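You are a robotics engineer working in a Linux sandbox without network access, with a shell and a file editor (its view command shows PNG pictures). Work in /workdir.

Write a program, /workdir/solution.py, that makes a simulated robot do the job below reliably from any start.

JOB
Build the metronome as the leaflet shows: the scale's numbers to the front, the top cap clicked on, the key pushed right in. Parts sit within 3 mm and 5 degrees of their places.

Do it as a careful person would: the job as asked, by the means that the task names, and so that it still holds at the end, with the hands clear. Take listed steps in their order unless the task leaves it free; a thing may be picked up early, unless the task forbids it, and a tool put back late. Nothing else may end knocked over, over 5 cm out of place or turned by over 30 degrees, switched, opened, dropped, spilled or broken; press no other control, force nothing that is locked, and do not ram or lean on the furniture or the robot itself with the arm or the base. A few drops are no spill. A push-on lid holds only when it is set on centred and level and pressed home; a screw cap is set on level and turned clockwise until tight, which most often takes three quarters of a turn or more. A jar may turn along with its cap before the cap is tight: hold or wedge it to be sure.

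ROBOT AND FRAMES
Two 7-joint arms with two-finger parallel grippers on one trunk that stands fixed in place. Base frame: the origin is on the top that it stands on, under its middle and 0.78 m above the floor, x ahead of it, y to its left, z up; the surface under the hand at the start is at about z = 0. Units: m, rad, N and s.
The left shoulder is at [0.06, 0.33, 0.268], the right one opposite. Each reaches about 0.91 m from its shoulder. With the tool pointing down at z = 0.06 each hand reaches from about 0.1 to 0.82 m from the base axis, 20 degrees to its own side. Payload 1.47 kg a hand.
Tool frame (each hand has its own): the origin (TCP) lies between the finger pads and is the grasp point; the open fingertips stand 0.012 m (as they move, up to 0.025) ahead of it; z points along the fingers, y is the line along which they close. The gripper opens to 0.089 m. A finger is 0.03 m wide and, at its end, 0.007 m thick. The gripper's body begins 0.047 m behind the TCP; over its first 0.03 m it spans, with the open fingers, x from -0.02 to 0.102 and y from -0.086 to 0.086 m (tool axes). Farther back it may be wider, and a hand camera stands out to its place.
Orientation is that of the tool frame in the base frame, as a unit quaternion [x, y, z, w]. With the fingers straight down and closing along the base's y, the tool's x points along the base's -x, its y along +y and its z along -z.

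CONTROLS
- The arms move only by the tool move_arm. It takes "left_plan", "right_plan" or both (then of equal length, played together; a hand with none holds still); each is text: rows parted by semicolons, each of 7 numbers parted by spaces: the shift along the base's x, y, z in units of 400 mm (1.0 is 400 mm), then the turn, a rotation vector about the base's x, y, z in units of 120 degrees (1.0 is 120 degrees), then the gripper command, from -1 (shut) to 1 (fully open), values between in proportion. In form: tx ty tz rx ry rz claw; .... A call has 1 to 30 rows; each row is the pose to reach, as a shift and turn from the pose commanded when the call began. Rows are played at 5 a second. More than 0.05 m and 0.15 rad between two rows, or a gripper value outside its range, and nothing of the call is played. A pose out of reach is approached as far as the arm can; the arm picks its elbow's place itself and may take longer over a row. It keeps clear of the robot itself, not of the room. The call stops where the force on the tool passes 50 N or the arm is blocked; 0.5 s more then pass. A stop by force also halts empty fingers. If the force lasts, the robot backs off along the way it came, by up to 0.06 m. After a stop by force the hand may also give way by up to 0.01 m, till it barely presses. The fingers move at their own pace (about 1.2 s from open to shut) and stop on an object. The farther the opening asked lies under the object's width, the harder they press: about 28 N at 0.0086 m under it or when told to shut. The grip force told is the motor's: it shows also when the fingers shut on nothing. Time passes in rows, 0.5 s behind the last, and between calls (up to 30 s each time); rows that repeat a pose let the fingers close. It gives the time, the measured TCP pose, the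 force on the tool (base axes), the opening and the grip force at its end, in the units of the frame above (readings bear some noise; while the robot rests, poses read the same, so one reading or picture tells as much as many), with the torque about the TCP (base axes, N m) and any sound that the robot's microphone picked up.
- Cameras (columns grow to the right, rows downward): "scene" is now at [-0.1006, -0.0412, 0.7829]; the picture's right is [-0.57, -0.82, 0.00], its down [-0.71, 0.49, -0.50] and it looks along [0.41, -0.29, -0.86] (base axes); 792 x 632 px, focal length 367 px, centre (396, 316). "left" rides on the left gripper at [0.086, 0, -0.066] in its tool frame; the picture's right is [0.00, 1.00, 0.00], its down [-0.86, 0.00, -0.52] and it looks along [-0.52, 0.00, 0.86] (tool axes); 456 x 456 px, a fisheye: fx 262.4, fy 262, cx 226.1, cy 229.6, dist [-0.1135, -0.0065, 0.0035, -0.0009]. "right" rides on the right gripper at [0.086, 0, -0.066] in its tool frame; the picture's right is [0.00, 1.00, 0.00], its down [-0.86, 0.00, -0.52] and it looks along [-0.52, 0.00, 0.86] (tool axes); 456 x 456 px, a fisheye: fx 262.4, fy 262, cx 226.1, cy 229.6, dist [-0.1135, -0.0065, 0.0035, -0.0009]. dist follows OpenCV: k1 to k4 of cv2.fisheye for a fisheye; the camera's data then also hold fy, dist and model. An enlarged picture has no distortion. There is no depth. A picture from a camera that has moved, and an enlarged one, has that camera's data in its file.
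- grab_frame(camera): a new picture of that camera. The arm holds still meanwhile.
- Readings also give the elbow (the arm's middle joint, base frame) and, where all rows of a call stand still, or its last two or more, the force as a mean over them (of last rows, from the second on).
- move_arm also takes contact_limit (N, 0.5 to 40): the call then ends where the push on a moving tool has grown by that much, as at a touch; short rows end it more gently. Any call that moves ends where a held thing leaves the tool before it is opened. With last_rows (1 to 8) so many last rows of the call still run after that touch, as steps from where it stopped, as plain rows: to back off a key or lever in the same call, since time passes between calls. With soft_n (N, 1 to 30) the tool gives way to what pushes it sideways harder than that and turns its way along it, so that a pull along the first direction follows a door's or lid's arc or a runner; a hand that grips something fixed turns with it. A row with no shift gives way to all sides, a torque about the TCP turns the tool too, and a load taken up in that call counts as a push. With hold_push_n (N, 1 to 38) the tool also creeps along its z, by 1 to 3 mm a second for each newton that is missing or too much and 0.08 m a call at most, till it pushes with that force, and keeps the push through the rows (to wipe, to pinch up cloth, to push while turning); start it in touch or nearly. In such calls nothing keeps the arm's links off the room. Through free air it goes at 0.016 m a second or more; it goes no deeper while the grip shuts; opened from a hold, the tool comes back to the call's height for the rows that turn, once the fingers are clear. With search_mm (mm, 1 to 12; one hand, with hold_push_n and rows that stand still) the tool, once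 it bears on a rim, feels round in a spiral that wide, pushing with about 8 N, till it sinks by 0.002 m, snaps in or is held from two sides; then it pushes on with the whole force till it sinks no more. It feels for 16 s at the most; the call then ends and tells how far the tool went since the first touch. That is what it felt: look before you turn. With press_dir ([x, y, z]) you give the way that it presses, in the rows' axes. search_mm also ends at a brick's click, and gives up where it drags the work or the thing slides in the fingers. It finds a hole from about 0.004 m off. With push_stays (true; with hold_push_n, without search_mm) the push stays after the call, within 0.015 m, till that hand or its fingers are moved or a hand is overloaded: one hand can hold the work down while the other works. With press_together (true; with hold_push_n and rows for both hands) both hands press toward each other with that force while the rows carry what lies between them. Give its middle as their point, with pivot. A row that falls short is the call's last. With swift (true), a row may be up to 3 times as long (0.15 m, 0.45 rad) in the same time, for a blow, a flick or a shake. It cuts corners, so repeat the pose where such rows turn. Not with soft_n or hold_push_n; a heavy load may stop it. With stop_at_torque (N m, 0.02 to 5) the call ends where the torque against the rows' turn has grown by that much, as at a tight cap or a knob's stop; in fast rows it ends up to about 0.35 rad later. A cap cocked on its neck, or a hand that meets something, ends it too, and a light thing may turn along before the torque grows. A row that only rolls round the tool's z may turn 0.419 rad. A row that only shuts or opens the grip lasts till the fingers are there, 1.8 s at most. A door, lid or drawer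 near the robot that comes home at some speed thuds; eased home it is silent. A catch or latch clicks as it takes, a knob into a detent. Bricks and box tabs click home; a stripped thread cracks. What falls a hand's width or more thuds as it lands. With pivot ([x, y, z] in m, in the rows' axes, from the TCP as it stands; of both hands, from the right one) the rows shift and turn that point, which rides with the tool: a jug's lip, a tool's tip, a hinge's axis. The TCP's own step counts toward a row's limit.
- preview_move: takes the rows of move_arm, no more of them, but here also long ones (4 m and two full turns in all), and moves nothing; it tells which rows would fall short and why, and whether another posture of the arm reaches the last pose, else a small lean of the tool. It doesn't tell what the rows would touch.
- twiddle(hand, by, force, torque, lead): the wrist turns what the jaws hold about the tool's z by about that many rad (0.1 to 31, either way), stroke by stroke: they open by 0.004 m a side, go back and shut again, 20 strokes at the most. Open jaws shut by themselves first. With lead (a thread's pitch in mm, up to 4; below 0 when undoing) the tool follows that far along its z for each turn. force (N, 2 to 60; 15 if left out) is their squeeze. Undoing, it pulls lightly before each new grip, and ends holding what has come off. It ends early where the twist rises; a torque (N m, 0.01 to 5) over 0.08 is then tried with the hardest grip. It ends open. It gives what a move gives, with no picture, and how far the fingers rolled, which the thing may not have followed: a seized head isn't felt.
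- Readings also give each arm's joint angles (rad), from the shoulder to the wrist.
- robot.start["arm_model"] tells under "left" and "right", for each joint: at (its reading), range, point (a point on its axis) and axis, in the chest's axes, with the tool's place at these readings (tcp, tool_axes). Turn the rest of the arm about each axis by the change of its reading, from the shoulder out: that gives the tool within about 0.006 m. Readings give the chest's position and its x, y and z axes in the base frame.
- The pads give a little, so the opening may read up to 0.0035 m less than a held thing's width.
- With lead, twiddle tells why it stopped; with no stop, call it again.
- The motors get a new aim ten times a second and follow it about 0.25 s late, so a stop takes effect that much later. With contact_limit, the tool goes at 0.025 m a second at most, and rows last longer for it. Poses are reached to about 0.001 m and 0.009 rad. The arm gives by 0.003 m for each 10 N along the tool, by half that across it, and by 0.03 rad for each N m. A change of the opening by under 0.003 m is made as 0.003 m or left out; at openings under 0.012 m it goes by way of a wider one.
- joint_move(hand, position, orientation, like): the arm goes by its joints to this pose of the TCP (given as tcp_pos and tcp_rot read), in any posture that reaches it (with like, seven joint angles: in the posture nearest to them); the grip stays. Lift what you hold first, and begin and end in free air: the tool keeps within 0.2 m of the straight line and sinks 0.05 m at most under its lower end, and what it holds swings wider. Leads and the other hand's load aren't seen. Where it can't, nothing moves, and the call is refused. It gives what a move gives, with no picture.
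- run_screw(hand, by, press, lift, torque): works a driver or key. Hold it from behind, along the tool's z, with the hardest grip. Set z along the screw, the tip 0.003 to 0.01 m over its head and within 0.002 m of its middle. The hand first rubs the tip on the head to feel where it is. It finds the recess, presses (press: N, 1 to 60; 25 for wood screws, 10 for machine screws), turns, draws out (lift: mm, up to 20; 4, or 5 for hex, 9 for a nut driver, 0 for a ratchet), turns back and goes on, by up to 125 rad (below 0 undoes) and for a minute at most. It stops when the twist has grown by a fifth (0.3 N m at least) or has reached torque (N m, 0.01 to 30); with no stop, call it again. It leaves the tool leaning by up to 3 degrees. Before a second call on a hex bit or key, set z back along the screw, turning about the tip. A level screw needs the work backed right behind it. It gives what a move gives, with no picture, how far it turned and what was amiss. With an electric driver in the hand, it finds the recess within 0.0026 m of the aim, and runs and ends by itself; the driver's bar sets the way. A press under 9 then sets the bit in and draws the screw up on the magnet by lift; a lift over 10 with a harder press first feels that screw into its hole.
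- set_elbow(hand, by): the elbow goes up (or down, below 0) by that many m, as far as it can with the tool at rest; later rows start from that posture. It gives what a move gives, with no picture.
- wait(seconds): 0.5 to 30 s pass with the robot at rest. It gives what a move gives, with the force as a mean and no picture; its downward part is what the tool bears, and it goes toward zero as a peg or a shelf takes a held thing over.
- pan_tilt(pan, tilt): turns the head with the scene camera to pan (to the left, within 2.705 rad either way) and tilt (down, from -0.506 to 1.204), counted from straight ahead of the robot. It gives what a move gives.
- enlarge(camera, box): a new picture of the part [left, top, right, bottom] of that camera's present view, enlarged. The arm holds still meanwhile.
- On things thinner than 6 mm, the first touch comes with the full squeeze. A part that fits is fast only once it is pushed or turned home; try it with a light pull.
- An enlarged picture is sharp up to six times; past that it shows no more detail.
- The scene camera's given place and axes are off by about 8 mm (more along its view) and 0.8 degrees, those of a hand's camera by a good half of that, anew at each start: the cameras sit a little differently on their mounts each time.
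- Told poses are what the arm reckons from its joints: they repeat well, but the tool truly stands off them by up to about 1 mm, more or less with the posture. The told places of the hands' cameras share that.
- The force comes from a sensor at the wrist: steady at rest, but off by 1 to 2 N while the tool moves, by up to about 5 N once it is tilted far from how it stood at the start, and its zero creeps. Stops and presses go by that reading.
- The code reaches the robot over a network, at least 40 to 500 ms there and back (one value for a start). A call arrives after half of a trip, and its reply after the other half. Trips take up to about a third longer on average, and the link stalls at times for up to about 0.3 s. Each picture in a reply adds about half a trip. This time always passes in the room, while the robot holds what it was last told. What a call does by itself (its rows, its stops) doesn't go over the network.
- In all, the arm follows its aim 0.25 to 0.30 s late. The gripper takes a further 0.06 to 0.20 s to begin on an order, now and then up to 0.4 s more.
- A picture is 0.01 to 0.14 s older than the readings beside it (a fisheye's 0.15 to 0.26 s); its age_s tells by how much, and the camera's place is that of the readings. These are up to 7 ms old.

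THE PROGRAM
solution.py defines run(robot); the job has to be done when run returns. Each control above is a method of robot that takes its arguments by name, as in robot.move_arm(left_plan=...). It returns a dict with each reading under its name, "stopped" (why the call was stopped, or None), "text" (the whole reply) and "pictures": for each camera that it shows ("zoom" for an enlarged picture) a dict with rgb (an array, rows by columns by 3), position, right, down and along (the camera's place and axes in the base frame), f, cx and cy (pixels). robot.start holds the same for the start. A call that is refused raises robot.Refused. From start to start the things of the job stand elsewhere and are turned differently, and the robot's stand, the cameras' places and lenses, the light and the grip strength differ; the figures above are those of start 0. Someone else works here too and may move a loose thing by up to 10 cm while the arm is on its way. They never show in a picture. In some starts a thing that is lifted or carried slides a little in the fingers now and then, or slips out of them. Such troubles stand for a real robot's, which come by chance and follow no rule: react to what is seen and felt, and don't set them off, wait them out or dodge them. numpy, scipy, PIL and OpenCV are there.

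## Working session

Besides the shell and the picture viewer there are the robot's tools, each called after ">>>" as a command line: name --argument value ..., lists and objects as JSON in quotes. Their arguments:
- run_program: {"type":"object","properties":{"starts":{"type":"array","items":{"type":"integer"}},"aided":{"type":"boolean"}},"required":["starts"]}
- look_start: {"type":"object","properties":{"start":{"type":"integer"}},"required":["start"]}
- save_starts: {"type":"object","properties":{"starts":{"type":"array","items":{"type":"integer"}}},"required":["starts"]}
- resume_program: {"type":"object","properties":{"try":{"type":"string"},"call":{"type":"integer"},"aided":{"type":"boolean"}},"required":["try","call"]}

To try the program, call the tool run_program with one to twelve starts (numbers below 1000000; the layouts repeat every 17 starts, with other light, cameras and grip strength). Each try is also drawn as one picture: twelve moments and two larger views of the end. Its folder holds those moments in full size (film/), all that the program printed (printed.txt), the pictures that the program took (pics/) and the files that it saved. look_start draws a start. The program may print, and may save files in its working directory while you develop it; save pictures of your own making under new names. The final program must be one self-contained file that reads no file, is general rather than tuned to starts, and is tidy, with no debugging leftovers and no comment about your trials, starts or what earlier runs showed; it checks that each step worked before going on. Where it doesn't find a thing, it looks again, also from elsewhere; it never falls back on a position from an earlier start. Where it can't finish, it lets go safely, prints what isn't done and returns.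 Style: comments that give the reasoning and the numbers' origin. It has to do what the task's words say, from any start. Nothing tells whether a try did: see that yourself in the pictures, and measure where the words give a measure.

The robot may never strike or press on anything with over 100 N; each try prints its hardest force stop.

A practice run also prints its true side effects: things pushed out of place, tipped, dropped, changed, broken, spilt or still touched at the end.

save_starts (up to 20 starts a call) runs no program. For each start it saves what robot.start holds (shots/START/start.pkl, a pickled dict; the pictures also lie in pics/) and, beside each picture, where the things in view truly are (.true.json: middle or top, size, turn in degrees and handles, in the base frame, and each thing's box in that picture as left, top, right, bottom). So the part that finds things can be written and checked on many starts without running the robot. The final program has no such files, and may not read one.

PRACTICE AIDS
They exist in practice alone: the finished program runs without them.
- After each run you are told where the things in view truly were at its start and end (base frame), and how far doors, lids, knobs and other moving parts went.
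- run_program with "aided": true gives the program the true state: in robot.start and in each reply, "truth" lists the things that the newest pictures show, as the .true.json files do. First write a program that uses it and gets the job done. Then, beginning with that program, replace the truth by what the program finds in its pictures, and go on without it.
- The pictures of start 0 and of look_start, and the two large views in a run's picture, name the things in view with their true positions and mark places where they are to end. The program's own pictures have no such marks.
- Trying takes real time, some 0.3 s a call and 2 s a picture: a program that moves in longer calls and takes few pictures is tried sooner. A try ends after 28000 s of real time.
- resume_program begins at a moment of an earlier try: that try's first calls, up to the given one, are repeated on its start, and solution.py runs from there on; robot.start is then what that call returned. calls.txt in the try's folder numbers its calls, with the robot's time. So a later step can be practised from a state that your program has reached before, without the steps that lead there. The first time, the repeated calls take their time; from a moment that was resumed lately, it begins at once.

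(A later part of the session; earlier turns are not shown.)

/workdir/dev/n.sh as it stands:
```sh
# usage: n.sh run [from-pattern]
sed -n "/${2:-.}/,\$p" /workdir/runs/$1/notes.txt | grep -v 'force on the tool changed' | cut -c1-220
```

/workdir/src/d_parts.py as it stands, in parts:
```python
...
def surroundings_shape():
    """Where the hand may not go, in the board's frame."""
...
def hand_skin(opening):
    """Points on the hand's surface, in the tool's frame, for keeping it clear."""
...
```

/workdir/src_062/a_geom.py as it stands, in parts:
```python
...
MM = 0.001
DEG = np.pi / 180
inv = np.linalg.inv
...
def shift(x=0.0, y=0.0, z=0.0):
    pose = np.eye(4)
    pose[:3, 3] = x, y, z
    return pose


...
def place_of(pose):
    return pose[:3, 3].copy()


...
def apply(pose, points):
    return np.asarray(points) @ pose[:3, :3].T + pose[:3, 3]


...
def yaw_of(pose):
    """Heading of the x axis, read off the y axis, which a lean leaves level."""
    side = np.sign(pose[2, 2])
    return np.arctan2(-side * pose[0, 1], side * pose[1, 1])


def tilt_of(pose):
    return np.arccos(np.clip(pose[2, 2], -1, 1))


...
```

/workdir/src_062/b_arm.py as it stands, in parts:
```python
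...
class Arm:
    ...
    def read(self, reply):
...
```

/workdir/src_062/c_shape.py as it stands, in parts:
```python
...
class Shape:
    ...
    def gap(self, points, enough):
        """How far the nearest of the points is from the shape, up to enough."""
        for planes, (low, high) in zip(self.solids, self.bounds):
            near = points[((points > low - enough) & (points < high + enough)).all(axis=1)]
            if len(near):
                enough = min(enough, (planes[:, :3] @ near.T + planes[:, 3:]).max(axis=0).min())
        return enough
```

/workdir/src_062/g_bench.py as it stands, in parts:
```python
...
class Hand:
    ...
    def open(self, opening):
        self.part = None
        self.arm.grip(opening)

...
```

>>> run_program --starts '[3002,3007,1001,1023,1031,1048]' --aided true

```text
start 3002: the program ran to its end; ended at 1890 s after 1098 calls; force stops 0; side effects: none; picture: runs/068_start3002/film.png
truly, at the start (base frame, m): clockwork movement middle [0.22, -0.185, 0.028], turned -82.0 degrees; tempo scale middle [0.309, -0.175, 0.083], turned -90.0 degrees; pendulum rod middle [0.302, -0.103, 0.086], turned -90.0 degrees; sliding weight middle [0.197, -0.021, 0.016], turned -98.0 degrees; pyramid case middle [0.27, -0.439, 0.1], turned 91.0 degrees; winding key middle [0.211, -0.601, 0.022], turned -90.0 degrees; top cap middle [0.278, -0.591, 0.022], turned 126.0 degrees; mug middle [0.588, -0.119, 0.588], turned -95.0 degrees; silver bangle middle [0.28, -0.82, 0.006], turned 0.0 degrees; desk calculator middle [0.588, -0.272, 0.549], turned 1.0 degrees; bench lamp middle [0.501, 0.01, 0.228], turned -90.0 degrees; ultrasonic cleaner start button middle [0.407, -0.72, 0.048], slid to -0.0 (shut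 0.0, open 0.003); running medal middle [0.36, -0.83, 0.003], turned 0.0 degrees; denim patch middle [0.263, -0.996, 0.001], its own corners [[0.198, -1.065, 0.001], [0.326, -1.058, 0.005], [0.325, -0.931, 0.001], [0.197, -0.937, 0.001]], 100% lying open; leaflet middle [0.45, -0.31, 0.154], turned -90.0 degrees
truly, at the end (base frame, m): clockwork movement middle [0.259, -0.29, 0.044], turned -94.0 degrees; tempo scale middle [0.257, -0.29, 0.127], turned -94.0 degrees; pendulum rod middle [0.241, -0.286, 0.115], turned -59.0 degrees; sliding weight middle [0.241, -0.285, 0.135], turned -89.0 degrees; pyramid case middle [0.26, -0.29, 0.116], turned -93.0 degrees; winding key middle [0.253, -0.334, 0.046], turned -96.0 degrees; top cap middle [0.247, -0.29, 0.219], turned -93.0 degrees; leaflet middle [0.45, -0.31, 0.154], turned -90.0 degrees; metronome plinth middle [0.261, -0.291, 0.023], turned -92.0 degrees; project board middle [0.26, -0.302, 0.019], turned -90.0 degrees; ultrasonic cleaner lid middle [0.497, -0.66, 0.124], turned to -0.0 degrees (shut 0.0, open 100.0); battery tester middle [0.587, 0.052, 0.563], turned 5.0 degrees; battery tester contact spring middle [0.568, 0.022, 0.574], slid to -0.0 (shut 0.0, open 0.002); cell phone middle [0.589, 0.029, 0.545], turned -78.0 degrees; ultrasonic cleaner middle [0.478, -0.66, 0.06], turned -90.0 degrees; ultrasonic cleaner start button middle [0.407, -0.72, 0.048], slid to -0.0 (shut 0.0, open 0.003)
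truly, parts that move: ultrasonic cleaner start button slides from 0 (shut) to 3 (open) mm: -0 at the start, -0 to -0 on the way, -0 at the end; ultrasonic cleaner lid turns from 0 (shut) to 100 (open) degrees: -0 at the start, -0 to -0 on the way, -0 at the end; bench lamp switch slides from 0 (shut) to 2 (open) mm: -0 at the start, -0 to -0 on the way, -0 at the end; battery tester contact spring slides from 0 (shut) to 2 (open) mm: -0 at the start, -0 to -0 on the way, -0 at the end
Trying again: the key slipped out of the fingers.
Stopped: the key does not stay in its place. Not fitted: key.

start 3007: the program ran to its end; ended at 1613 s after 658 calls; force stops 0; side effects: none; picture: runs/068_start3007/film.png
truly, at the start (base frame, m): clockwork movement middle [0.258, -0.047, 0.028], turned -159.0 degrees; tempo scale middle [0.309, -0.175, 0.083], turned -90.0 degrees; pendulum rod middle [0.302, -0.103, 0.086], turned -90.0 degrees; sliding weight middle [0.264, -0.199, 0.016], turned -72.0 degrees; pyramid case middle [0.265, -0.463, 0.1], turned 80.0 degrees; winding key middle [0.212, -0.601, 0.022], turned -90.0 degrees; top cap middle [0.297, -0.595, 0.022], turned -90.0 degrees; mug middle [0.588, -0.119, 0.588], turned -95.0 degrees; desk calculator seven button middle [0.546, -0.265, 0.561], slid to -0.0 (shut 0.0, open 0.003); desk calculator eight button middle [0.572, -0.26, 0.561], slid to -0.0 (shut 0.0, open 0.003); desk calculator four button middle [0.551, -0.29, 0.561], slid to -0.0 (shut 0.0, open 0.003); desk calculator nine button middle [0.597, -0.255, 0.561], slid to -0.0 (shut 0.0, open 0.003); desk calculator middle [0.588, -0.275, 0.549], turned 11.0 degrees; desk calculator five button middle [0.577, -0.285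, 0.561], slid to -0.0 (shut 0.0, open 0.003); bench lamp middle [0.501, 0.01, 0.228], turned -90.0 degrees; desk calculator divide button middle [0.623, -0.25, 0.561], slid to -0.0 (shut 0.0, open 0.003)
truly, at the end (base frame, m): clockwork movement middle [0.257, -0.308, 0.044], turned -92.0 degrees; tempo scale middle [0.255, -0.308, 0.127], turned -93.0 degrees; pendulum rod middle [0.239, -0.31, 0.115], turned -108.0 degrees; sliding weight middle [0.24, -0.31, 0.135], turned -116.0 degrees; pyramid case middle [0.258, -0.31, 0.116], turned -91.0 degrees; winding key middle [0.254, -0.352, 0.046], turned -92.0 degrees; top cap middle [0.246, -0.31, 0.219], turned -91.0 degrees; ultrasonic cleaner lid middle [0.497, -0.66, 0.124], turned to -0.0 degrees (shut 0.0, open 100.0); ultrasonic cleaner start button middle [0.407, -0.72, 0.048], slid to -0.0 (shut 0.0, open 0.003); ultrasonic cleaner middle [0.478, -0.66, 0.06], turned -90.0 degrees; rechargeable battery middle [0.6, 0.109, 0.547], turned -82.0 degrees; leaflet middle [0.451, -0.311, 0.154], turned -90.0 degrees; metronome plinth middle [0.259, -0.309, 0.023], turned -90.0 degrees; project board middle [0.259, -0.31, 0.019], turned -90.0 degrees; battery tester middle [0.585, 0.037, 0.563], turned 5.0 degrees; silver bangle middle [0.28, -0.82, 0.006], turned 0.0 degrees
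truly, parts that move: desk calculator seven button slides from 0 (shut) to 3 (open) mm: -0 at the start, -0 to -0 on the way, -0 at the end; desk calculator eight button slides from 0 (shut) to 3 (open) mm: -0 at the start, -0 to -0 on the way, -0 at the end; desk calculator four button slides from 0 (shut) to 3 (open) mm: -0 at the start, -0 to -0 on the way, -0 at the end; desk calculator nine button slides from 0 (shut) to 3 (open) mm: -0 at the start, -0 to -0 on the way, -0 at the end; desk calculator five button slides from 0 (shut) to 3 (open) mm: -0 at the start, -0 to -0 on the way, -0 at the end; desk calculator divide button slides from 0 (shut) to 3 (open) mm: -0 at the start, -0 to -0 on the way, -0 at the end; ultrasonic cleaner start button slides from 0 (shut) to 3 (open) mm: -0 at the start, -0 to -0 on the way, -0 at the end; ultrasonic cleaner lid turns from 0 (shut) to 100 (open) degrees: -0 at the start, -0 to -0 on the way, -0 at the end
Trying again: the weight slipped out of the fingers.
Trying again: the key slipped out of the fingers.
Trying again: the arm was stopped on its way.
The metronome is built.

start 1001: the program ran to its end; ended at 759 s after 367 calls; force stops 0; side effects: none; picture: runs/068_start1001/film.png
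truly, at the start (base frame, m): clockwork movement middle [0.258, -0.047, 0.028], turned -159.0 degrees; tempo scale middle [0.309, -0.175, 0.083], turned -90.0 degrees; pendulum rod middle [0.302, -0.103, 0.086], turned -90.0 degrees; sliding weight middle [0.264, -0.199, 0.016], turned -72.0 degrees; pyramid case middle [0.265, -0.463, 0.1], turned 80.0 degrees; winding key middle [0.212, -0.601, 0.022], turned -90.0 degrees; top cap middle [0.297, -0.595, 0.022], turned -90.0 degrees; mug middle [0.588, -0.119, 0.588], turned -95.0 degrees; desk calculator middle [0.588, -0.275, 0.549], turned 11.0 degrees; silver bangle middle [0.28, -0.82, 0.006], turned 0.0 degrees; bench lamp middle [0.501, 0.01, 0.228], turned -90.0 degrees; ultrasonic cleaner start button middle [0.407, -0.72, 0.048], slid to -0.0 (shut 0.0, open 0.003); running medal middle [0.36, -0.83, 0.003], turned 0.0 degrees; leaflet middle [0.45, -0.31, 0.154], turned -90.0 degrees
truly, at the end (base frame, m): clockwork movement middle [0.258, -0.309, 0.044], turned -92.0 degrees; tempo scale middle [0.255, -0.308, 0.127], turned -91.0 degrees; pendulum rod middle [0.24, -0.31, 0.115], turned -106.0 degrees; sliding weight middle [0.24, -0.311, 0.135], turned -106.0 degrees; pyramid case middle [0.259, -0.31, 0.116], turned -90.0 degrees; winding key middle [0.254, -0.352, 0.046], turned -92.0 degrees; top cap middle [0.246, -0.31, 0.219], turned -90.0 degrees; ultrasonic cleaner lid middle [0.497, -0.66, 0.124], turned to -0.0 degrees (shut 0.0, open 100.0); ultrasonic cleaner start button middle [0.407, -0.72, 0.048], slid to -0.0 (shut 0.0, open 0.003); ultrasonic cleaner middle [0.478, -0.66, 0.06], turned -90.0 degrees; leaflet middle [0.45, -0.31, 0.154], turned -90.0 degrees; metronome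 plinth middle [0.26, -0.31, 0.023], turned -90.0 degrees; project board middle [0.259, -0.31, 0.019], turned -90.0 degrees; battery tester middle [0.585, 0.037, 0.563], turned 5.0 degrees; silver bangle middle [0.28, -0.82, 0.006], turned 0.0 degrees; battery tester contact spring middle [0.566, 0.007, 0.574], slid to -0.0 (shut 0.0, open 0.002)
truly, parts that move: ultrasonic cleaner start button slides from 0 (shut) to 3 (open) mm: -0 at the start, -0 to -0 on the way, -0 at the end; ultrasonic cleaner lid turns from 0 (shut) to 100 (open) degrees: -0 at the start, -0 to -0 on the way, -0 at the end; bench lamp switch slides from 0 (shut) to 2 (open) mm: -0 at the start, -0 to -0 on the way, -0 at the end; battery tester contact spring slides from 0 (shut) to 2 (open) mm: -0 at the start, -0 to -0 on the way, -0 at the end
Trying again: the key slipped out of the fingers.
The metronome is built.

start 1023: the program ran to its end; ended at 1601 s after 679 calls; force stops 0; side effects: none; picture: runs/068_start1023/film.png
truly, at the start (base frame, m): clockwork movement middle [0.269, -0.115, 0.028], turned -158.0 degrees; tempo scale middle [0.309, -0.275, 0.083], turned -90.0 degrees; pendulum rod middle [0.302, -0.203, 0.086], turned -90.0 degrees; sliding weight middle [0.211, -0.181, 0.016], turned -33.0 degrees; pyramid case middle [0.252, -0.557, 0.1], turned -114.0 degrees; winding key middle [0.211, -0.701, 0.022], turned -90.0 degrees; top cap middle [0.297, -0.695, 0.022], turned -90.0 degrees; cell phone middle [0.588, -0.05, 0.545], turned -90.0 degrees; battery tester middle [0.591, -0.026, 0.563], turned -8.0 degrees; mug middle [0.588, -0.219, 0.588], turned -95.0 degrees; silver bangle middle [0.28, -0.92, 0.006], turned 0.0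 degrees; bench lamp middle [0.501, -0.09, 0.228], turned -90.0 degrees; desk calculator seven button middle [0.545, -0.354, 0.561], slid to -0.0 (shut 0.0, open 0.003); ultrasonic cleaner start button middle [0.407, -0.82, 0.048], slid to -0.0 (shut 0.0, open 0.003); desk calculator eight button middle [0.571, -0.352, 0.561], slid to -0.0 (shut 0.0, open 0.003); desk calculator four button middle [0.546, -0.38, 0.561], slid to -0.0 (shut 0.0, open 0.003)
truly, at the end (base frame, m): clockwork movement middle [0.258, -0.409, 0.044], turned -92.0 degrees; tempo scale middle [0.256, -0.409, 0.127], turned -92.0 degrees; pendulum rod middle [0.239, -0.411, 0.115], turned -105.0 degrees; sliding weight middle [0.24, -0.411, 0.135], turned 65.0 degrees; pyramid case middle [0.258, -0.41, 0.116], turned -90.0 degrees; winding key middle [0.255, -0.453, 0.047], turned -91.0 degrees; top cap middle [0.246, -0.41, 0.219], turned -90.0 degrees; ultrasonic cleaner lid middle [0.497, -0.76, 0.124], turned to -0.0 degrees (shut 0.0, open 100.0); ultrasonic cleaner start button middle [0.407, -0.82, 0.048], slid to -0.0 (shut 0.0, open 0.003); ultrasonic cleaner middle [0.478, -0.76, 0.06], turned -90.0 degrees; leaflet middle [0.45, -0.41, 0.154], turned -90.0 degrees; metronome plinth middle [0.26, -0.41, 0.023], turned -90.0 degrees; battery tester middle [0.591, -0.026, 0.563], turned -8.0 degrees; cell phone middle [0.588, -0.05, 0.545], turned -90.0 degrees; project board middle [0.259, -0.41, 0.019], turned -90.0 degrees; silver bangle middle [0.28, -0.92, 0.006], turned 0.0 degrees
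truly, parts that move: desk calculator seven button slides from 0 (shut) to 3 (open) mm: -0 at the start, -0 to -0 on the way, -0 at the end; ultrasonic cleaner start button slides from 0 (shut) to 3 (open) mm: -0 at the start, -0 to -0 on the way, -0 at the end; desk calculator eight button slides from 0 (shut) to 3 (open) mm: -0 at the start, -0 to -0 on the way, -0 at the end; desk calculator four button slides from 0 (shut) to 3 (open) mm: -0 at the start, -0 to -0 on the way, -0 at the end; ultrasonic cleaner lid turns from 0 (shut) to 100 (open) degrees: -0 at the start, -0 to -0 on the way, -0 at the end; desk calculator one button slides from 0 (shut) to 3 (open) mm: -0 at the start, -0 to -0 on the way, -0 at the end; desk calculator clear button slides from 0 (shut) to 3 (open) mm: -0 at the start, -0 to -0 on the way, -0 at the end; desk calculator five button slides from 0 (shut) to 3 (open) mm: -0 at the start, -0 to -0 on the way, -0 at the end
Trying again: the key slipped out of the fingers.
Trying again: the hand can't get at the key.
The metronome is built.

start 1031: the program ran to its end; ended at 1038 s after 511 calls; force stops 0; side effects: none; picture: runs/068_start1031/film.png
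truly, at the start (base frame, m): clockwork movement middle [0.22, -0.135, 0.028], turned -82.0 degrees; tempo scale middle [0.309, -0.125, 0.083], turned -90.0 degrees; pendulum rod middle [0.302, -0.053, 0.086], turned -90.0 degrees; sliding weight middle [0.231, -0.041, 0.016], turned 40.0 degrees; pyramid case middle [0.264, -0.396, 0.1], turned -177.0 degrees; winding key middle [0.211, -0.551, 0.022], turned -90.0 degrees; top cap middle [0.31, -0.546, 0.022], turned 47.0 degrees; mug middle [0.588, -0.069, 0.588], turned -95.0 degrees; desk calculator seven button middle [0.557, -0.214, 0.561], slid to -0.0 (shut 0.0, open 0.003); desk calculator eight button middle [0.582, -0.211, 0.561], slid to -0.0 (shut 0.0, open 0.003); desk calculator four button middle [0.56, -0.24, 0.561], slid to -0.0 (shut 0.0, open 0.003); rechargeable battery middle [0.599, 0.193, 0.547], turned -113.0 degrees; desk calculator middle [0.598, -0.227, 0.549], turned 7.0 degrees; desk calculator five button middle [0.586, -0.237, 0.561], slid to -0.0 (shut 0.0, open 0.003); desk calculator nine button middle [0.608, -0.208, 0.561], slid to -0.0 (shut 0.0, open 0.003); desk calculator one button middle [0.563, -0.266, 0.561], slid to -0.0 (shut 0.0, open 0.003)
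truly, at the end (base frame, m): clockwork movement middle [0.257, -0.258, 0.044], turned -92.0 degrees; tempo scale middle [0.255, -0.258, 0.127], turned -92.0 degrees; pendulum rod middle [0.239, -0.26, 0.115], turned -106.0 degrees; sliding weight middle [0.24, -0.26, 0.135], turned -8.0 degrees; pyramid case middle [0.259, -0.258, 0.116], turned -90.0 degrees; winding key middle [0.255, -0.302, 0.047], turned -90.0 degrees; top cap middle [0.247, -0.258, 0.219], turned 90.0 degrees; ultrasonic cleaner lid middle [0.497, -0.61, 0.124], turned to -0.0 degrees (shut 0.0, open 100.0); ultrasonic cleaner start button middle [0.407, -0.67, 0.048], slid to -0.0 (shut 0.0, open 0.003); rechargeable battery middle [0.599, 0.193, 0.547], turned -113.0 degrees; ultrasonic cleaner middle [0.478, -0.61, 0.06], turned -90.0 degrees; leaflet middle [0.45, -0.26, 0.154], turned -90.0 degrees; metronome plinth middle [0.259, -0.259, 0.023], turned -90.0 degrees; project board middle [0.259, -0.26, 0.019], turned -90.0 degrees; battery tester middle [0.591, 0.108, 0.563], turned -1.0 degrees; silver bangle middle [0.28, -0.77, 0.006], turned 0.0 degrees
truly, parts that move: desk calculator seven button slides from 0 (shut) to 3 (open) mm: -0 at the start, -0 to -0 on the way, -0 at the end; desk calculator eight button slides from 0 (shut) to 3 (open) mm: -0 at the start, -0 to -0 on the way, -0 at the end; desk calculator four button slides from 0 (shut) to 3 (open) mm: -0 at the start, -0 to -0 on the way, -0 at the end; desk calculator five button slides from 0 (shut) to 3 (open) mm: -0 at the start, -0 to -0 on the way, -0 at the end; desk calculator nine button slides from 0 (shut) to 3 (open) mm: -0 at the start, -0 to -0 on the way, -0 at the end; desk calculator one button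 slides from 0 (shut) to 3 (open) mm: -0 at the start, -0 to -0 on the way, -0 at the end; ultrasonic cleaner start button slides from 0 (shut) to 3 (open) mm: -0 at the start, -0 to -0 on the way, -0 at the end; ultrasonic cleaner lid turns from 0 (shut) to 100 (open) degrees: -0 at the start, -0 to -0 on the way, -0 at the end
Trying again: the key slipped out of the fingers.
The metronome is built.

start 1048: the program ran to its end; ended at 924 s after 480 calls; force stops 0; side effects: none; picture: runs/068_start1048/film.png
truly, at the start (base frame, m): clockwork movement middle [0.22, -0.135, 0.028], turned -82.0 degrees; tempo scale middle [0.309, -0.125, 0.083], turned -90.0 degrees; pendulum rod middle [0.302, -0.053, 0.086], turned -90.0 degrees; sliding weight middle [0.231, -0.041, 0.016], turned 40.0 degrees; pyramid case middle [0.264, -0.396, 0.1], turned -177.0 degrees; winding key middle [0.211, -0.551, 0.022], turned -90.0 degrees; top cap middle [0.31, -0.546, 0.022], turned 47.0 degrees; mug middle [0.588, -0.069, 0.588], turned -95.0 degrees; desk calculator middle [0.598, -0.227, 0.549], turned 7.0 degrees; silver bangle middle [0.28, -0.77, 0.006], turned 0.0 degrees; bench lamp middle [0.501, 0.06, 0.228], turned -90.0 degrees; leaflet middle [0.45, -0.26, 0.154], turned -90.0 degrees
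truly, at the end (base frame, m): clockwork movement middle [0.258, -0.258, 0.044], turned -92.0 degrees; tempo scale middle [0.255, -0.258, 0.127], turned -92.0 degrees; pendulum rod middle [0.24, -0.26, 0.115], turned -106.0 degrees; sliding weight middle [0.24, -0.26, 0.135], turned -13.0 degrees; pyramid case middle [0.26, -0.257, 0.116], turned -90.0 degrees; winding key middle [0.255, -0.302, 0.046], turned -90.0 degrees; top cap middle [0.247, -0.257, 0.219], turned 90.0 degrees; ultrasonic cleaner lid middle [0.497, -0.61, 0.124], turned to -0.0 degrees (shut 0.0, open 100.0); ultrasonic cleaner start button middle [0.407, -0.67, 0.048], slid to -0.0 (shut 0.0, open 0.003); ultrasonic cleaner middle [0.478, -0.61, 0.06], turned -90.0 degrees; leaflet middle [0.45, -0.26, 0.154], turned -90.0 degrees; metronome plinth middle [0.26, -0.259, 0.023], turned -90.0 degrees; battery tester contact spring middle [0.569, 0.08, 0.574], slid to -0.0 (shut 0.0, open 0.002); battery tester middle [0.591, 0.108, 0.563], turned -1.0 degrees; project board middle [0.259, -0.26, 0.019], turned -90.0 degrees; cell phone middle [0.591, 0.084, 0.545], turned -83.0 degrees
truly, parts that move: ultrasonic cleaner start button slides from 0 (shut) to 3 (open) mm: -0 at the start, -0 to -0 on the way, -0 at the end; ultrasonic cleaner lid turns from 0 (shut) to 100 (open) degrees: -0 at the start, -0 to -0 on the way, -0 at the end; sewing machine presser foot lever slides from 0 (shut) to 16 (open) mm: 0 at the start, 0 to 0 on the way, 0 at the end; bench lamp switch slides from 0 (shut) to 2 (open) mm: -0 at the start, -0 to -0 on the way, -0 at the end; battery tester contact spring slides from 0 (shut) to 2 (open) mm: -0 at the start, -0 to -0 on the way, -0 at the end
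Trying again: the key slipped out of the fingers.
The metronome is built.
```

```bash
cd /workdir; sh dev/n.sh 068_start3002 | head -12 | grep -E "sight|board|side"; sh dev/n.sh 068_start3002 "== key" | grep -v " back " | head -60; echo; sh dev/n.sh 068_start3007 "== key" | grep -v " back " | grep -B12 -A3 "stopped on its way"
```

```text
7 sight 0.63
10 sight 0.63
12 sight 0.65
14 sight 0.69
16 sight 0.61
18 sight 0.72
18 board [259.8 -309.3 7.9 0.0 0.0 0.1] miss 0.75
20 side [-9.7 5.7 2.7 0.2 -0.1 -0.1] 0.53
275 == key 0 False False
278 see key [0.9 -1.2 0.0 0.1 -0.9 -0.0] 0.70
281 see key [0.1 0.1 0.1 0.2 0.1 0.1] 0.58
284 held key [-0.4 -0.5 -0.0 0.1 -0.0 0.2] 0.73 0.64
289 DROP [217.9 -621.6 92.3 -101.4 -99.8 -41.1]
291 stop the held thing left the tool
291 TROUBLE the key slipped out of the fingers
300 likely plinth [-0.2 0.3 0.4 0.1 0.1 0.3] 0.49
300 find plinth [-0.2 0.3 0.4 0.1 0.1 0.3] 1.00
300 likely key [-4.1 -38.2 39.4 0.1 0.1 0.3] 0.20
300 likely key [-48.9 -298.9 14.1 0.1 -0.1 -0.1] 0.18
309 likely key [-4.1 -38.8 39.3 0.1 0.2 0.3] 0.29
314 likely key [-4.3 -39.7 39.3 -0.1 0.1 0.1] 0.15
314 likely key [-48.8 -294.7 14.1 -0.0 -0.4 -0.1] 0.16
316 likely key [-4.2 -43.1 39.3 0.1 0.1 0.3] 0.21
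316 likely key [-49.1 -292.4 14.0 -0.0 -0.9 -0.1] 0.21
318 likely key [-4.1 -41.4 39.3 0.1 0.2 0.3] 0.16
318 likely key [-48.8 -289.5 14.0 -0.1 -0.3 -0.0] 0.21
331 hunt key [233.7 -566.8 10.4] [234.5 -566.4 10.5] 90.00 0.59
331 == key 11 False [-10.0 -299.0 2.5 0.0 -90.0 0.0]
337 down [0.4 0.1 -0.6 -0.2 0.2 -0.0] [0.4 -0.3 0.8]
340 held key [-0.6 -0.7 -0.6 0.2 -0.1 -0.3] 0.71 0.77
342 held key [-1.1 0.8 0.0 -0.2 0.0 -0.5] 0.69 0.72
344 left -1.34 force [0.0 0.0 0.6] at [-1.4 -0.3 -0.3 0.0 0.2 -0.0]
351 likely key [-4.1 -42.0 39.4 0.3 -89.8 0.1] 0.21
351 likely key [-49.1 -298.9 14.1 0.1 -0.1 -0.1] 0.17
354 elbow [-123.0 -377.0 498.0] [0.3 -0.9 0.2 2.3 0.0 1.7 2.0]
360 likely key [-4.1 -40.8 39.2 0.4 -89.9 0.0] 0.41
365 likely key [-4.1 -41.2 39.4 0.3 -89.9 0.2] 0.19
365 likely key [-48.9 -295.6 14.1 -0.0 -0.4 -0.2] 0.14
367 likely key [-4.1 -43.4 39.2 0.5 -89.9 -0.0] 0.22
367 likely key [-49.3 -292.0 14.0 -0.1 -1.0 -0.4] 0.22
369 likely key [-4.2 -37.3 39.1 0.4 -89.8 0.1] 0.22
369 likely key [-48.9 -289.7 14.0 -0.0 -0.3 0.0] 0.22
380 hunt key [249.2 -609.5 10.4] [250.1 -610.1 10.5] 90.00 0.55
380 == key 2 False False
385 down [-0.4 -0.2 -0.0 -0.0 0.0 -0.2] [-0.2 0.6 0.1]
388 held key [-1.4 -0.7 0.4 -0.3 0.2 0.3] 0.64 0.72
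395 held key [0.2 -0.0 -0.2 0.4 -0.2 -0.1] 0.63 0.68
395 base plinth [0.0 -0.1 -0.0 0.0 0.0 -0.4] 0.74
398 sag -4.54 0.00 False
401 left 14.49 force [-0.1 0.7 -0.3] at [-0.4 -14.5 0.3 -0.1 0.0 0.0]
430 press 14.3:1 13.5:3 12.4:3 11.8:5 10.7:5 9.8:6 8.7:7 7.5:8 6.3:7 4.8:8 3.5:7 1.9:8 0.2:8 0.1:11 -0.1:13 -0.4:15 -0.3:12 -0.3:7 -0.2:3 -0.2:1 force [2.0 -1.3 -0.9] True [-1.8 0.2 0.8 -0.4 -0.1 0.3]
431 rolled -55.00 [-0.4 -3.0 -0.9]
443 check plinth [-0.1 1.4 0.5 0.1 0.2 0.2] 0.70
443 proud [0.6 -0.1 0.5 -0.9 -0.2 -1.3] 0.48
443 check key [-0.0 0.2 0.3 -0.6 -0.4 -0.6] 0.47
443 off key [-0.3 0.2]
443 == key 0 True False
480 press -0.2:3 -0.3:4 -0.2:8 -0.3:9 -0.7:11 -0.9:13 -1.0:14 -1.1:16 -1.3:18 -1.5:16 -1.4:11 -1.4:8 -1.6:4 -1.4:3 -1.4:1 force [0.8 -1.3 1.7] True [-1.6 1.4 -0.6 0.1 -0.1 -0.1]
481 rolled 0.00 [1.2 -0.4 2.9]
493 check plinth [0.0 2.1 0.6 0.1 0.2 0.2] 0.69
493 proud [0.2 -0.9 -0.6 4.5 -0.6 -0.7] 0.55
493 check key [0.2 -0.9 -0.6 4.5 -0.6 -0.7] 0.55
493 off key [0.1 -0.9]
493 == key 0 True False
497 see key [0.1 0.7 0.0 -0.0 0.1 -0.0] 0.65
538 press 0.2:3 0.1:4 0.0:7 -0.1:9 -0.4:13 -0.5:14 -0.7:17 -0.8:18 -0.6:21 -1.0:23 -1.5:17 -1.5:13 -1.5:10 -1.3:6 -1.2:3 -1.1:3 -1.1:1 force [2.3 -1.1 0.2] True [-0.6 1.2 -1.9 4.3 -0.7 -1.1]
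550 check plinth [0.2 2.8 0.6 0.1 0.3 0.1] 0.69
550 proud [-0.3 -0.7 -1.2 4.9 -0.6 -2.3] 0.53

549 == key 0 False False
552 see key [2.1 -2.2 0.0 0.1 -0.4 0.7] 0.58
555 see key [0.3 0.0 0.0 0.1 -0.3 0.0] 0.59
557 stop stopped in row 7 (right hand): the held thing left the tool; the commanded pose is now the measured one
557 TROUBLE the key slipped out of the fingers
560 DROP [217.5 -619.5 137.0 -122.8 -83.7 -45.8]
563 stop the held thing left the tool
563 TROUBLE the arm was stopped on its way
568 likely plinth [0.7 1.5 0.2 -0.1 -0.1 0.3] 0.41
568 likely key [-4.8 -37.5 39.3 -0.3 -0.2 -0.1] 0.15
568 likely key [-48.0 -289.5 14.0 -0.0 0.8 -1.4] 0.55
```

```bash
cd /workdir && sh dev/n.sh 068_start3002 "^550 " | grep -E "check key" | head -12; echo; cat runs/0[456]*/notes.txt | grep "check key" | tr -d '[]' | awk '{printf "%s,%s,%s,%s(%s) ", $5,$7,$8,$9,$10}'; echo; sh dev/n.sh 068_start3007 "== weight" | grep -vE " back |likely|check|proud" | head -50
```

```text
550 check key [-0.3 -0.7 -1.2 4.9 -0.6 -2.3] 0.53
618 check key [-1.0 -0.5 -1.1 5.3 -0.3 -3.1] 0.56
700 check key [-1.7 -0.4 -1.1 5.3 -0.7 -4.2] 0.55
780 check key [-2.4 -0.2 -1.6 5.0 -0.3 -4.7] 0.55
859 check key [-2.9 -0.4 -1.4 5.1 -1.1 -5.2] 0.53
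934 check key [-3.4 0.3 -0.9 5.0 -1.1 -6.1] 0.54
1017 check key [-4.0 0.2 -0.9 4.8 -1.0 -4.9] 0.55
1096 check key [-3.9 0.1 -0.5 5.0 -0.8 -4.9] 0.58

-0.4,-0.0,0.2,-1.6(0.49) -0.6,0.0,-0.1,-1.1(0.45) -1.1,0.5,-0.0,-0.9(0.51) -0.2,0.0,0.0,-1.6(0.50) -0.8,0.7,-1.6,-0.8(0.49) -0.8,0.4,-1.8,-1.2(0.45) -0.5,-0.3,0.2,-1.7(0.43) -0.5,-0.3,-1.0,-1.5(0.49) -0.3,0.1,-0.1,-1.6(0.48) -0.3,-0.2,-0.7,-0.9(0.47) -0.6,0.4,1.1,-1.5(0.49) -0.6,0.1,-0.2,-1.2(0.50) -0.6,0.1,0.5,-1.5(0.47) -0.7,0.1,-1.0,-1.1(0.44) 0.1,0.6,-0.6,-1.5(0.50) 0.8,2.0,0.8,-1.3(0.52) -0.2,0.0,0.5,-1.1(0.48) -0.2,-0.5,2.5,-0.7(0.46) 0.0,-1.1,-0.2,-0.4(0.46) -1.1,0.5,0.3,-0.5(0.48) -0.5,-0.1,-0.4,-1.0(0.47) 0.3,0.5,0.4,-2.4(0.47) -0.5,-0.9,1.5,0.1(0.42) -1.0,0.3,-0.0,-1.3(0.48) 0.6,-0.3,3.2,-0.7(0.47) -0.3,-0.0,1.0,-0.6(0.49) -0.5,-0.1,0.7,-1.3(0.49) -0.9,0.4,1.5,-1.6(0.47) -1.0,0.2,-1.4,-1.7(0.42) -0.8,0.0,-0.2,-1.5(0.40) -0.9,-0.1,0.5,-1.0(0.43) -0.5,0.2,0.4,-1.8(0.49) -1.0,0.6,-0.3,-0.5(0.47) 0.7,-0.5,2.0,-1.5(0.49) -0.7,-0.0,1.2,-0.2(0.49) 0.2,0.1,0.5,-0.9(0.49) -0.8,0.4,1.1,-0.5(0.46) 0.2,-0.6,-0.4,-0.6(0.47) -0.9,4.5,-0.6,-0.7(0.55) -0.7,4.9,-0.6,-2.3(0.53) -0.5,5.3,-0.3,-3.1(0.56) -0.4,5.3,-0.7,-4.2(0.55) -0.2,5.0,-0.3,-4.7(0.55) -0.4,5.1,-1.1,-5.2(0.53) 0.3,5.0,-1.1,-6.1(0.54) 0.2,4.8,-1.0,-4.9(0.55) 0.1,5.0,-0.8,-4.9(0.58) -1.3,0.5,-0.6,-1.2(0.42) 
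258 == weight 0 False False
260 see weight [-1.0 2.9 0.1 -0.0 0.0 -0.1] 0.76
263 see weight [-0.2 -0.1 0.1 0.0 0.0 0.0] 0.69
265 stop stopped in row 4 (right hand): the held thing left the tool; the commanded pose is now the measured one
265 TROUBLE the weight slipped out of the fingers
270 find case [7.1 -150.7 -0.1 -0.1 -0.2 170.1] 0.71
270 find plinth [0.6 2.7 -0.1 0.0 -0.1 0.2] 1.00
270 find key [-47.5 -288.3 14.0 -0.0 1.7 -0.5] 1.00
270 find cap [39.5 -283.1 -0.1 0.1 -0.0 -180.0] 0.55
271 find weight [-32.3 -305.5 -0.1 -0.0 -0.0 0.2] 0.41
274 find weight [2.1 111.8 -0.2 -0.0 -0.0 0.3] 0.70
282 find cap [39.0 -285.2 -0.0 -0.0 0.0 178.4] 0.61
292 hunt weight [262.7 -197.4 16.0] [262.8 -198.1 15.7] 1.38 0.54
304 hunt weight [237.3 -292.2 34.5] [256.9 -298.6 39.6] 91.72 0.42
322 hunt weight [348.9 -130.5 18.6] [326.3 -139.1 16.1] 89.38 0.37
335 hunt weight [327.7 -176.5 18.6] [334.8 -145.9 16.3] 93.02 0.37
351 hunt weight [352.5 -172.9 18.6] [391.0 -166.0 10.6] 81.96 0.13
363 hunt weight [258.9 -317.4 34.5] [248.3 -309.5 35.7] 91.92 0.25
373 hunt weight [276.8 -342.5 34.5] [275.2 -321.2 67.1] 88.84 0.49
373 == weight 0 False False
376 see weight [-0.9 1.2 0.1 -0.0 0.0 -0.0] 0.75
379 see weight [-0.2 -0.3 0.1 0.0 0.0 0.0] 0.67
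383 held weight [0.5 0.3 0.2 0.0 0.4 0.0] 0.58 0.57
388 held weight [0.2 -0.2 0.4 0.1 0.0 -0.0] 0.66 0.65
388 base rod [-0.1 -0.1 0.0 1.0 -0.3 -0.0] 0.50
390 left 66.04 force [0.0 -0.4 1.2] at [0.7 0.7 66.0 0.1 0.1 0.0]
394 left 0.31 force [-0.4 0.0 1.1] at [0.4 1.9 0.3 -0.0 -0.3 0.0]
398 press 0.3:3 -0.2:7 0.2:3 0.2:1 force [-0.1 -0.2 0.8] True [-0.2 1.3 0.2 -0.0 -0.3 0.0]
401 held weight [0.1 0.1 0.2 0.0 -0.1 0.0] 0.45 0.48
404 settle [0.6 0.9 0.2 0.4 -0.2 0.1] [-0.4 0.8 1.4]
416 off weight [1.2 -2.0]
416 == weight 0 True False
424 press -0.5:4 -0.5:6 -0.4:2 force [-0.3 -0.2 2.3] True [1.4 1.8 -0.4 -0.6 -0.6 0.5]
427 held weight [0.2 -0.1 0.4 -0.0 -0.0 -0.0] 0.61 0.27
430 settle [0.7 -0.4 0.1 0.1 0.0 -0.0] [0.3 1.7 2.6]
442 off weight [0.0 -3.4]
442 == weight 0 True False
453 press -0.1:2 -0.2:5 -0.2:9 -0.2:5 -0.2:3 -0.1:1 force [0.2 -0.2 0.6] True [0.3 -0.1 -0.1 -1.0 -0.4 0.2]
456 held weight [-0.0 0.5 0.5 0.0 -0.1 0.1] 0.59 0.54
459 settle [0.6 0.2 0.6 0.1 -0.0 0.3] [0.2 1.0 1.2]
471 off weight [-0.7 -1.9]
471 == case 1 False False
474 see case [1.0 0.0 0.2 -0.0 0.0 0.8] 0.66
477 see case [0.4 -0.2 0.2 -0.0 0.0 -0.3] 0.64
480 held case [-0.9 0.1 -0.2 0.1 0.2 -0.1] 0.66 0.65
485 held case [-0.2 0.7 -0.0 0.2 0.1 -0.0] 0.76 0.76
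485 base plinth [-0.5 1.4 0.0 -0.0 0.0 0.0] 0.48
489 left 5.50 force [0.2 0.1 1.3] at [0.9 -0.4 5.5 -0.1 -0.1 0.3]
492 left 0.16 force [-0.7 -0.5 1.7] at [0.2 2.5 0.2 0.1 0.3 -0.3]
495 press 0.1:4 -0.0:6 0.1:2 force [0.1 0.0 1.7] True [-0.0 2.5 0.1 0.2 0.1 -0.4]
```

```bash
cd /workdir && cat > /tmp/t3.py <<'E'
import pickle,glob,numpy as np
for d in sorted(glob.glob('/workdir/runs/0[3456]*/log.pkl')):
    L=pickle.load(open(d,'rb')); last={}
    for i,c in enumerate(L):
        for t in c[2].get('truth',[]) or []:
            n=t['name']
            if n in('leaflet','bench lamp','ultrasonic cleaner') and 'centre' in t:
                if n in last and np.abs(np.array(t['centre'])-last[n][1]).max()>0.0005: print(d.split('/')[3],n,last[n][0],i,last[n][1],t['centre'])
                last[n]=(i,t['centre'])
E
python /tmp/t3.py; cat dev/rows.py
```

```text
038_start37 bench lamp 0 1 [0.501, -0.09, 0.228] [0.272, -0.148, 0.098]
038_start37 bench lamp 29 30 [0.272, -0.148, 0.098] [0.3, -0.134, 0.098]
038_start37 bench lamp 52 53 [0.3, -0.134, 0.098] [0.305, -0.166, 0.098]
038_start37 leaflet 49 53 [0.45, -0.41, 0.154] [0.45, -0.411, 0.154]
038_start37 bench lamp 66 67 [0.305, -0.166, 0.098] [0.307, -0.187, 0.098]
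038_start37 leaflet 56 67 [0.45, -0.411, 0.154] [0.465, -0.439, 0.154]
038_start37 bench lamp 67 68 [0.307, -0.187, 0.098] [0.314, -0.208, 0.105]
038_start37 leaflet 67 68 [0.465, -0.439, 0.154] [0.538, -0.447, 0.154]
038_start37 bench lamp 68 69 [0.314, -0.208, 0.105] [0.301, -0.126, 0.098]
038_start37 bench lamp 71 72 [0.301, -0.126, 0.098] [0.302, -0.122, 0.098]
038_start37 bench lamp 72 73 [0.302, -0.122, 0.098] [0.301, -0.123, 0.098]
038_start37 bench lamp 73 74 [0.301, -0.123, 0.098] [0.3, -0.13, 0.098]
038_start37 bench lamp 74 75 [0.3, -0.13, 0.098] [0.278, -0.178, 0.102]
038_start37 bench lamp 75 76 [0.278, -0.178, 0.102] [0.277, -0.178, 0.099]
038_start37 bench lamp 76 77 [0.277, -0.178, 0.099] [0.275, -0.177, 0.099]
038_start37 bench lamp 77 78 [0.275, -0.177, 0.099] [0.259, -0.198, 0.147]
038_start37 leaflet 68 78 [0.538, -0.447, 0.154] [0.535, -0.449, 0.154]
038_start37 bench lamp 78 79 [0.259, -0.198, 0.147] [0.259, -0.197, 0.145]
038_start37 bench lamp 79 80 [0.259, -0.197, 0.145] [0.262, -0.199, 0.145]
038_start37 leaflet 79 80 [0.535, -0.449, 0.154] [0.533, -0.45, 0.154]
038_start37 bench lamp 80 81 [0.262, -0.199, 0.145] [0.271, -0.205, 0.154]
038_start37 leaflet 80 81 [0.533, -0.45, 0.154] [0.522, -0.452, 0.154]
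038_start37 bench lamp 81 82 [0.271, -0.205, 0.154] [0.27, -0.205, 0.154]
038_start37 bench lamp 82 83 [0.27, -0.205, 0.154] [0.269, -0.203, 0.141]
038_start37 bench lamp 83 84 [0.269, -0.203, 0.141] [0.274, -0.205, 0.147]
038_start37 bench lamp 84 85 [0.274, -0.205, 0.147] [0.272, -0.202, 0.139]
038_start37 bench lamp 85 86 [0.272, -0.202, 0.139] [0.275, -0.206, 0.145]
038_start37 bench lamp 86 87 [0.275, -0.206, 0.145] [0.281, -0.21, 0.15]
038_start37 leaflet 86 87 [0.522, -0.452, 0.154] [0.522, -0.453, 0.154]
038_start37 bench lamp 87 88 [0.281, -0.21, 0.15] [0.278, -0.207, 0.143]
038_start37 bench lamp 88 89 [0.278, -0.207, 0.143] [0.282, -0.207, 0.142]
038_start37 bench lamp 89 90 [0.282, -0.207, 0.142] [0.286, -0.212, 0.15]
038_start37 bench lamp 90 91 [0.286, -0.212, 0.15] [0.283, -0.207, 0.141]
038_start37 bench lamp 91 92 [0.283, -0.207, 0.141] [0.286, -0.209, 0.145]
038_start37 bench lamp 92 93 [0.286, -0.209, 0.145] [0.291, -0.215, 0.152]
038_start37 bench lamp 93 94 [0.291, -0.215, 0.152] [0.292, -0.215, 0.153]
038_start37 bench lamp 94 95 [0.292, -0.215, 0.153] [0.289, -0.209, 0.144]
038_start37 bench lamp 95 96 [0.289, -0.209, 0.144] [0.293, -0.215, 0.149]
038_start37 leaflet 95 96 [0.522, -0.453, 0.154] [0.522, -0.454, 0.154]
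038_start37 bench lamp 96 97 [0.293, -0.215, 0.149] [0.291, -0.21, 0.143]
038_start37 bench lamp 97 98 [0.291, -0.21, 0.143] [0.292, -0.208, 0.136]
038_start37 leaflet 97 98 [0.522, -0.454, 0.154] [0.521, -0.454, 0.154]
038_start37 bench lamp 98 99 [0.292, -0.208, 0.136] [0.3, -0.219, 0.15]
038_start37 leaflet 98 99 [0.521, -0.454, 0.154] [0.519, -0.455, 0.154]
038_start37 bench lamp 99 100 [0.3, -0.219, 0.15] [0.298, -0.217, 0.15]
038_start37 bench lamp 100 101 [0.298, -0.217, 0.15] [0.299, -0.216, 0.151]
038_start37 bench lamp 101 102 [0.299, -0.216, 0.151] [0.304, -0.22, 0.154]
038_start37 bench lamp 102 103 [0.304, -0.22, 0.154] [0.303, -0.219, 0.153]
038_start37 bench lamp 103 104 [0.303, -0.219, 0.153] [0.303, -0.217, 0.153]
068_start3007 leaflet 134 135 [0.45, -0.31, 0.154] [0.451, -0.311, 0.154]
# usage: rows.py run from to [name]: pose, force, opening and stop of each call
exec(open('/workdir/dev/lab.py').read())
L=pickle.load(open(f'/workdir/runs/{sys.argv[1]}/log.pkl','rb'))
for i in range(int(sys.argv[2]),int(sys.argv[3])+1):
    n,k,o=L[i]
    if 'refused' in o: print(i,o); continue
    T=[(t['centre'],t['yaw'],t.get('tilt')) for t in o.get('truth',[]) if len(sys.argv)>4 and sys.argv[4] in t['name']]
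    print(i,n[:4],np.array(o['right_tcp_pos'])/MM,o['right_force'],'o%.1f'%(o['right_opening']/MM),(o.get('stopped') or '')[:60],o.get('heard') or '',*T[:1]) if 'right_tcp_pos' in o else print(i,n,*T[:1])
```

```bash
cd /workdir && sh dev/n.sh 068_start3007 "== scale" | awk '$1<262' | grep -vE "likely|proud"; python dev/rows.py 068_start3007 128 137
```

```text
187 == scale 1 False False
189 see scale [-1.7 0.3 0.0 -0.3 -0.2 0.7] 0.82
192 see scale [-0.4 -0.2 0.0 0.3 -0.0 0.4] 0.81
196 held scale [1.1 2.7 1.2 0.2 -0.3 -0.2] 0.73 0.60
200 held scale [-0.1 -0.1 -0.2 -0.2 0.0 -0.2] 0.80 0.80
200 base movement [-1.2 0.4 0.1 -0.0 -0.0 -0.0] 0.64
203 left 12.93 force [-0.1 0.1 0.5] at [0.2 0.0 12.9 0.0 0.0 -0.1]
204 stop stopped in row 3 (right hand): it sank and bears again, or is held from two sides; the commanded pose is now the measured one
204 search at [0.9 1.8 0.9 0.1 0.3 -0.1]
208 press 0.9:2 0.8:6 0.9:3 0.9:0 force [0.1 0.1 0.1] True [0.7 1.7 0.9 0.1 0.3 -0.1]
210 settle [0.4 0.5 0.9 0.2 -0.5 -0.1] [0.9 1.9 1.2]
222 check scale [0.2 -0.4 0.0 0.4 0.2 -2.9] 0.64
222 off scale [-0.7 -1.4]
222 == rod 1 False False
225 see rod [-0.6 0.9 0.0 -0.1 -0.9 -0.0] 0.72
228 see rod [-0.1 0.3 -0.0 0.1 -0.3 -0.0] 0.68
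232 held rod [0.1 0.8 1.6 0.1 0.8 0.1] 0.52 0.44
236 held rod [-1.1 -0.7 -0.1 -0.4 0.4 0.0] 0.54 0.54
236 base movement [0.2 0.2 0.1 0.0 -0.0 0.2] 0.65
239 left 0.64 force [0.3 -0.1 0.4] at [0.6 0.4 0.6 0.2 -0.2 0.0]
242 press 0.6:2 1.0:6 0.9:2 force [0.8 -0.2 2.2] True [1.6 -0.0 0.9 0.2 -0.5 0.0]
244 held rod [-0.6 0.1 -0.2 0.1 0.3 -0.0] 0.57 0.57
246 settle [-0.4 -0.6 0.6 -0.1 0.1 0.0] [0.6 -0.3 1.5]
258 check movement [0.2 0.3 -0.0 -0.0 -0.0 -0.5] 0.50
258 check scale [-0.6 -0.3 0.0 0.2 0.1 -3.5] 0.57
258 check rod [-0.8 1.7 -0.0 2.1 -0.9 0.5] 0.54
258 off rod [-1.8 -0.6]
258 == weight 0 False False
260 see weight [-1.0 2.9 0.1 -0.0 0.0 -0.1] 0.76
128 move [ 373.6 -465.8  205.7] [-0.1, 0.4, -0.1] o88.7  
129 enlarge
130 move [ 376.7 -463.1  206.7] [0.0, 0.6, 0.3] o88.7  
131 enlarge
132 move [ 377.2 -478.3  205.1] [0.1, 0.0, 0.9] o88.7  
133 move [ 377.6 -483.7  204.2] [0.3, 0.1, 0.9] o88.7  
134 enlarge
135 move [ 387.4 -498.4  207.9] [-0.3, 0.2, 0.8] o88.7  
136 move [ 390.2 -503.4  208.1] [0.0, 0.4, 0.8] o88.7  
137 move [ 392.4 -507.1  208.5] [-0.1, -0.1, 0.8] o88.7  
```

```bash
cd /workdir && sh dev/n.sh 068_start3007 "side" | awk '$1<188' | head -60; python - <<'E'
exec(open('/workdir/dev/lab.py').read())
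L=pickle.load(open('/workdir/runs/068_start3007/log.pkl','rb'))
for i in range(130,138):
    o=L[i][2]
    if 'right_tcp_pos' in o:
        T=shift(*o['right_tcp_pos']); T[:3,:3]=Rotation.from_quat(o['right_tcp_rot']).as_matrix()
        print(i,place_of(T)/MM,yaw_of(T)/DEG,180-tilt_of(T)/DEG,o['right_elbow'],o['right_joint angles'],len(L[i][1]['right_plan'].split(';')), surroundings_shape().gap(apply(inv(shift(0.26,-0.309,0.008))@T,hand_skin(0.089)),0.05)/MM)
print([t for t in L[135][2]['truth'] if t['name']=='leaflet'])
E
```

```text
20 side [-10.0 5.7 6.0 -0.0 0.0 -0.1] 0.55
24 find case [8.2 -147.0 -0.0 -0.2 0.2 170.5] 0.50
24 likely key [-47.8 -289.7 14.0 -0.0 1.1 0.0] 0.58
24 find key [-47.8 -289.7 14.0 -0.0 1.1 0.0] 1.00
24 likely movement [-2.5 -0.4 16.0 0.0 0.0 0.1] 0.13
24 find cap [38.8 -284.9 -0.1 -0.0 -0.0 0.3] 0.52
24 find weight [-33.2 -307.7 -0.1 -0.0 -0.0 0.2] 0.45
28 likely rod [41.8 204.6 -0.1 -1.6 0.6 0.0] 0.60
28 find rod [41.8 204.6 -0.1 -1.6 0.6 0.0] 1.00
29 likely scale [46.8 133.8 -0.1 -0.1 1.6 -1.0] 0.64
29 find scale [46.8 133.8 -0.1 -0.1 1.6 -1.0] 1.00
29 likely movement [-1.2 -0.7 16.0 0.0 0.0 -0.2] 0.13
29 find movement [-1.3 262.5 -0.2 0.0 -0.1 -70.2] 0.50
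29 find weight [3.7 110.5 -0.2 -0.0 -0.0 0.2] 0.78
33 likely movement [-3.8 -1.0 16.0 0.0 -0.0 -0.1] 0.15
35 find case [-34.3 262.5 -0.2 0.4 -0.2 -177.8] 0.47
35 find movement [-4.3 261.6 -0.2 -0.0 -0.0 -70.2] 0.54
38 find case [7.6 -152.8 -0.0 -0.5 0.0 170.2] 0.76
38 likely movement [-2.8 -1.5 16.0 0.0 -0.0 0.2] 0.19
38 find cap [39.8 -285.9 -0.1 -0.1 0.0 178.4] 0.54
40 find cap [39.8 -284.3 -0.1 -0.0 -0.0 89.7] 0.53
42 likely movement [-3.0 0.4 16.0 -0.0 -0.0 -0.1] 0.12
58 hunt movement [256.9 -47.6 28.0] [259.1 -48.0 28.3] 0.49 0.54
76 hunt movement [319.8 -585.2 33.7] [320.1 -585.1 33.0] 94.19 0.20
98 hunt movement [414.9 -640.1 33.7] [419.2 -638.5 24.1] 96.19 0.22
108 hunt movement [374.8 -375.5 33.8] [331.2 -372.7 36.4] 96.79 0.39
118 hunt movement [299.9 -369.0 49.8] [301.1 -363.1 52.4] 89.99 0.26
131 hunt movement [409.3 -500.2 32.1] [409.3 -500.2 32.1] 90.00 0.00
146 hunt movement [436.9 -485.3 33.8] [440.0 -464.8 25.3] 88.52 0.13
146 == movement 0 False False
151 see movement [0.2 2.0 0.4 0.0 0.1 1.3] 0.83
154 see movement [0.1 0.1 0.6 0.0 0.1 0.1] 0.76
157 held movement [0.2 0.1 0.2 -0.2 0.8 -0.3] 0.74 0.74
163 held movement [0.1 0.2 -7.1 0.2 2.6 0.1] 0.70 0.72
163 base plinth [-1.4 0.6 0.0 0.0 -0.0 -0.1] 0.61
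166 held movement [-0.2 0.1 -0.3 0.2 -0.1 -0.2] 0.72 0.72
166 base plinth [0.4 0.3 0.0 0.0 0.0 -0.1] 0.58
169 left 10.54 force [0.8 -0.4 -0.5] at [0.9 0.0 10.4 0.2 -0.3 -0.2]
178 press 10.1:-0 8.0:0 5.8:-0 5.3:0 3.5:0 2.0:0 1.4:3 1.5:7 1.5:2 force [1.3 0.9 2.1] True [0.9 -0.5 1.4 0.2 -0.1 -0.0]
187 check plinth [-0.4 1.0 -0.1 0.1 -0.1 -0.1] 0.56
187 proud [0.2 -0.7 -1.7 0.2 -0.2 -0.1] 0.54
187 check movement [-0.1 -1.0 -0.3 0.0 0.1 -0.2] 0.48
187 off movement [-0.0 -1.0]
187 == scale 1 False False
130 [ 376.7 -463.1  206.7] 130.24866902023317 17.088842594098963 [-0.0789, -0.372, 0.5279] [0.143, -0.667, -0.438, 2.705, -0.581, 0.883, -2.178] 3 23.053563778278516
132 [ 377.2 -478.3  205.1] 37.1979371704508 7.874208804762873 [-0.03, -0.345, 0.5511] [-0.066, -0.468, -0.41, 2.541, -0.072, 0.97, -1.052] 15 25.301447301258033
133 [ 377.6 -483.7  204.2] 0.0 17.94525322979277 [-0.064, -0.3138, 0.538] [-0.243, -0.6, -0.279, 2.728, -0.016, 0.719, -0.487] 8 34.20000000000001
135 [ 387.4 -498.4  207.9] -96.8949089749896 3.9780755617469197 [0.0321, -0.306, 0.563] [-0.593, -0.298, 0.077, 2.402, 0.098, 1.068, 1.122] 15 11.088704746693336
136 [ 390.2 -503.4  208.1] -128.9098160316192 11.291879599970741 [0.0301, -0.3021, 0.563] [-0.656, -0.314, 0.063, 2.431, 0.253, 1.026, 1.522] 5 11.911155899722143
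137 [ 392.4 -507.1  208.5] -155.12675737820234 16.963188977732926 [0.0119, -0.2843, 0.5579] [-0.702, -0.4, 0.082, 2.541, 0.379, 0.887, 1.859] 6 22.311407651400188
[{'name': 'leaflet', 'centre': [0.451, -0.311, 0.154], 'size': [0.42, 0.193, 0.307], 'yaw': -90.0, 'tilt': 0, 'foot_top_z': [0.0, 0.307]}]
```

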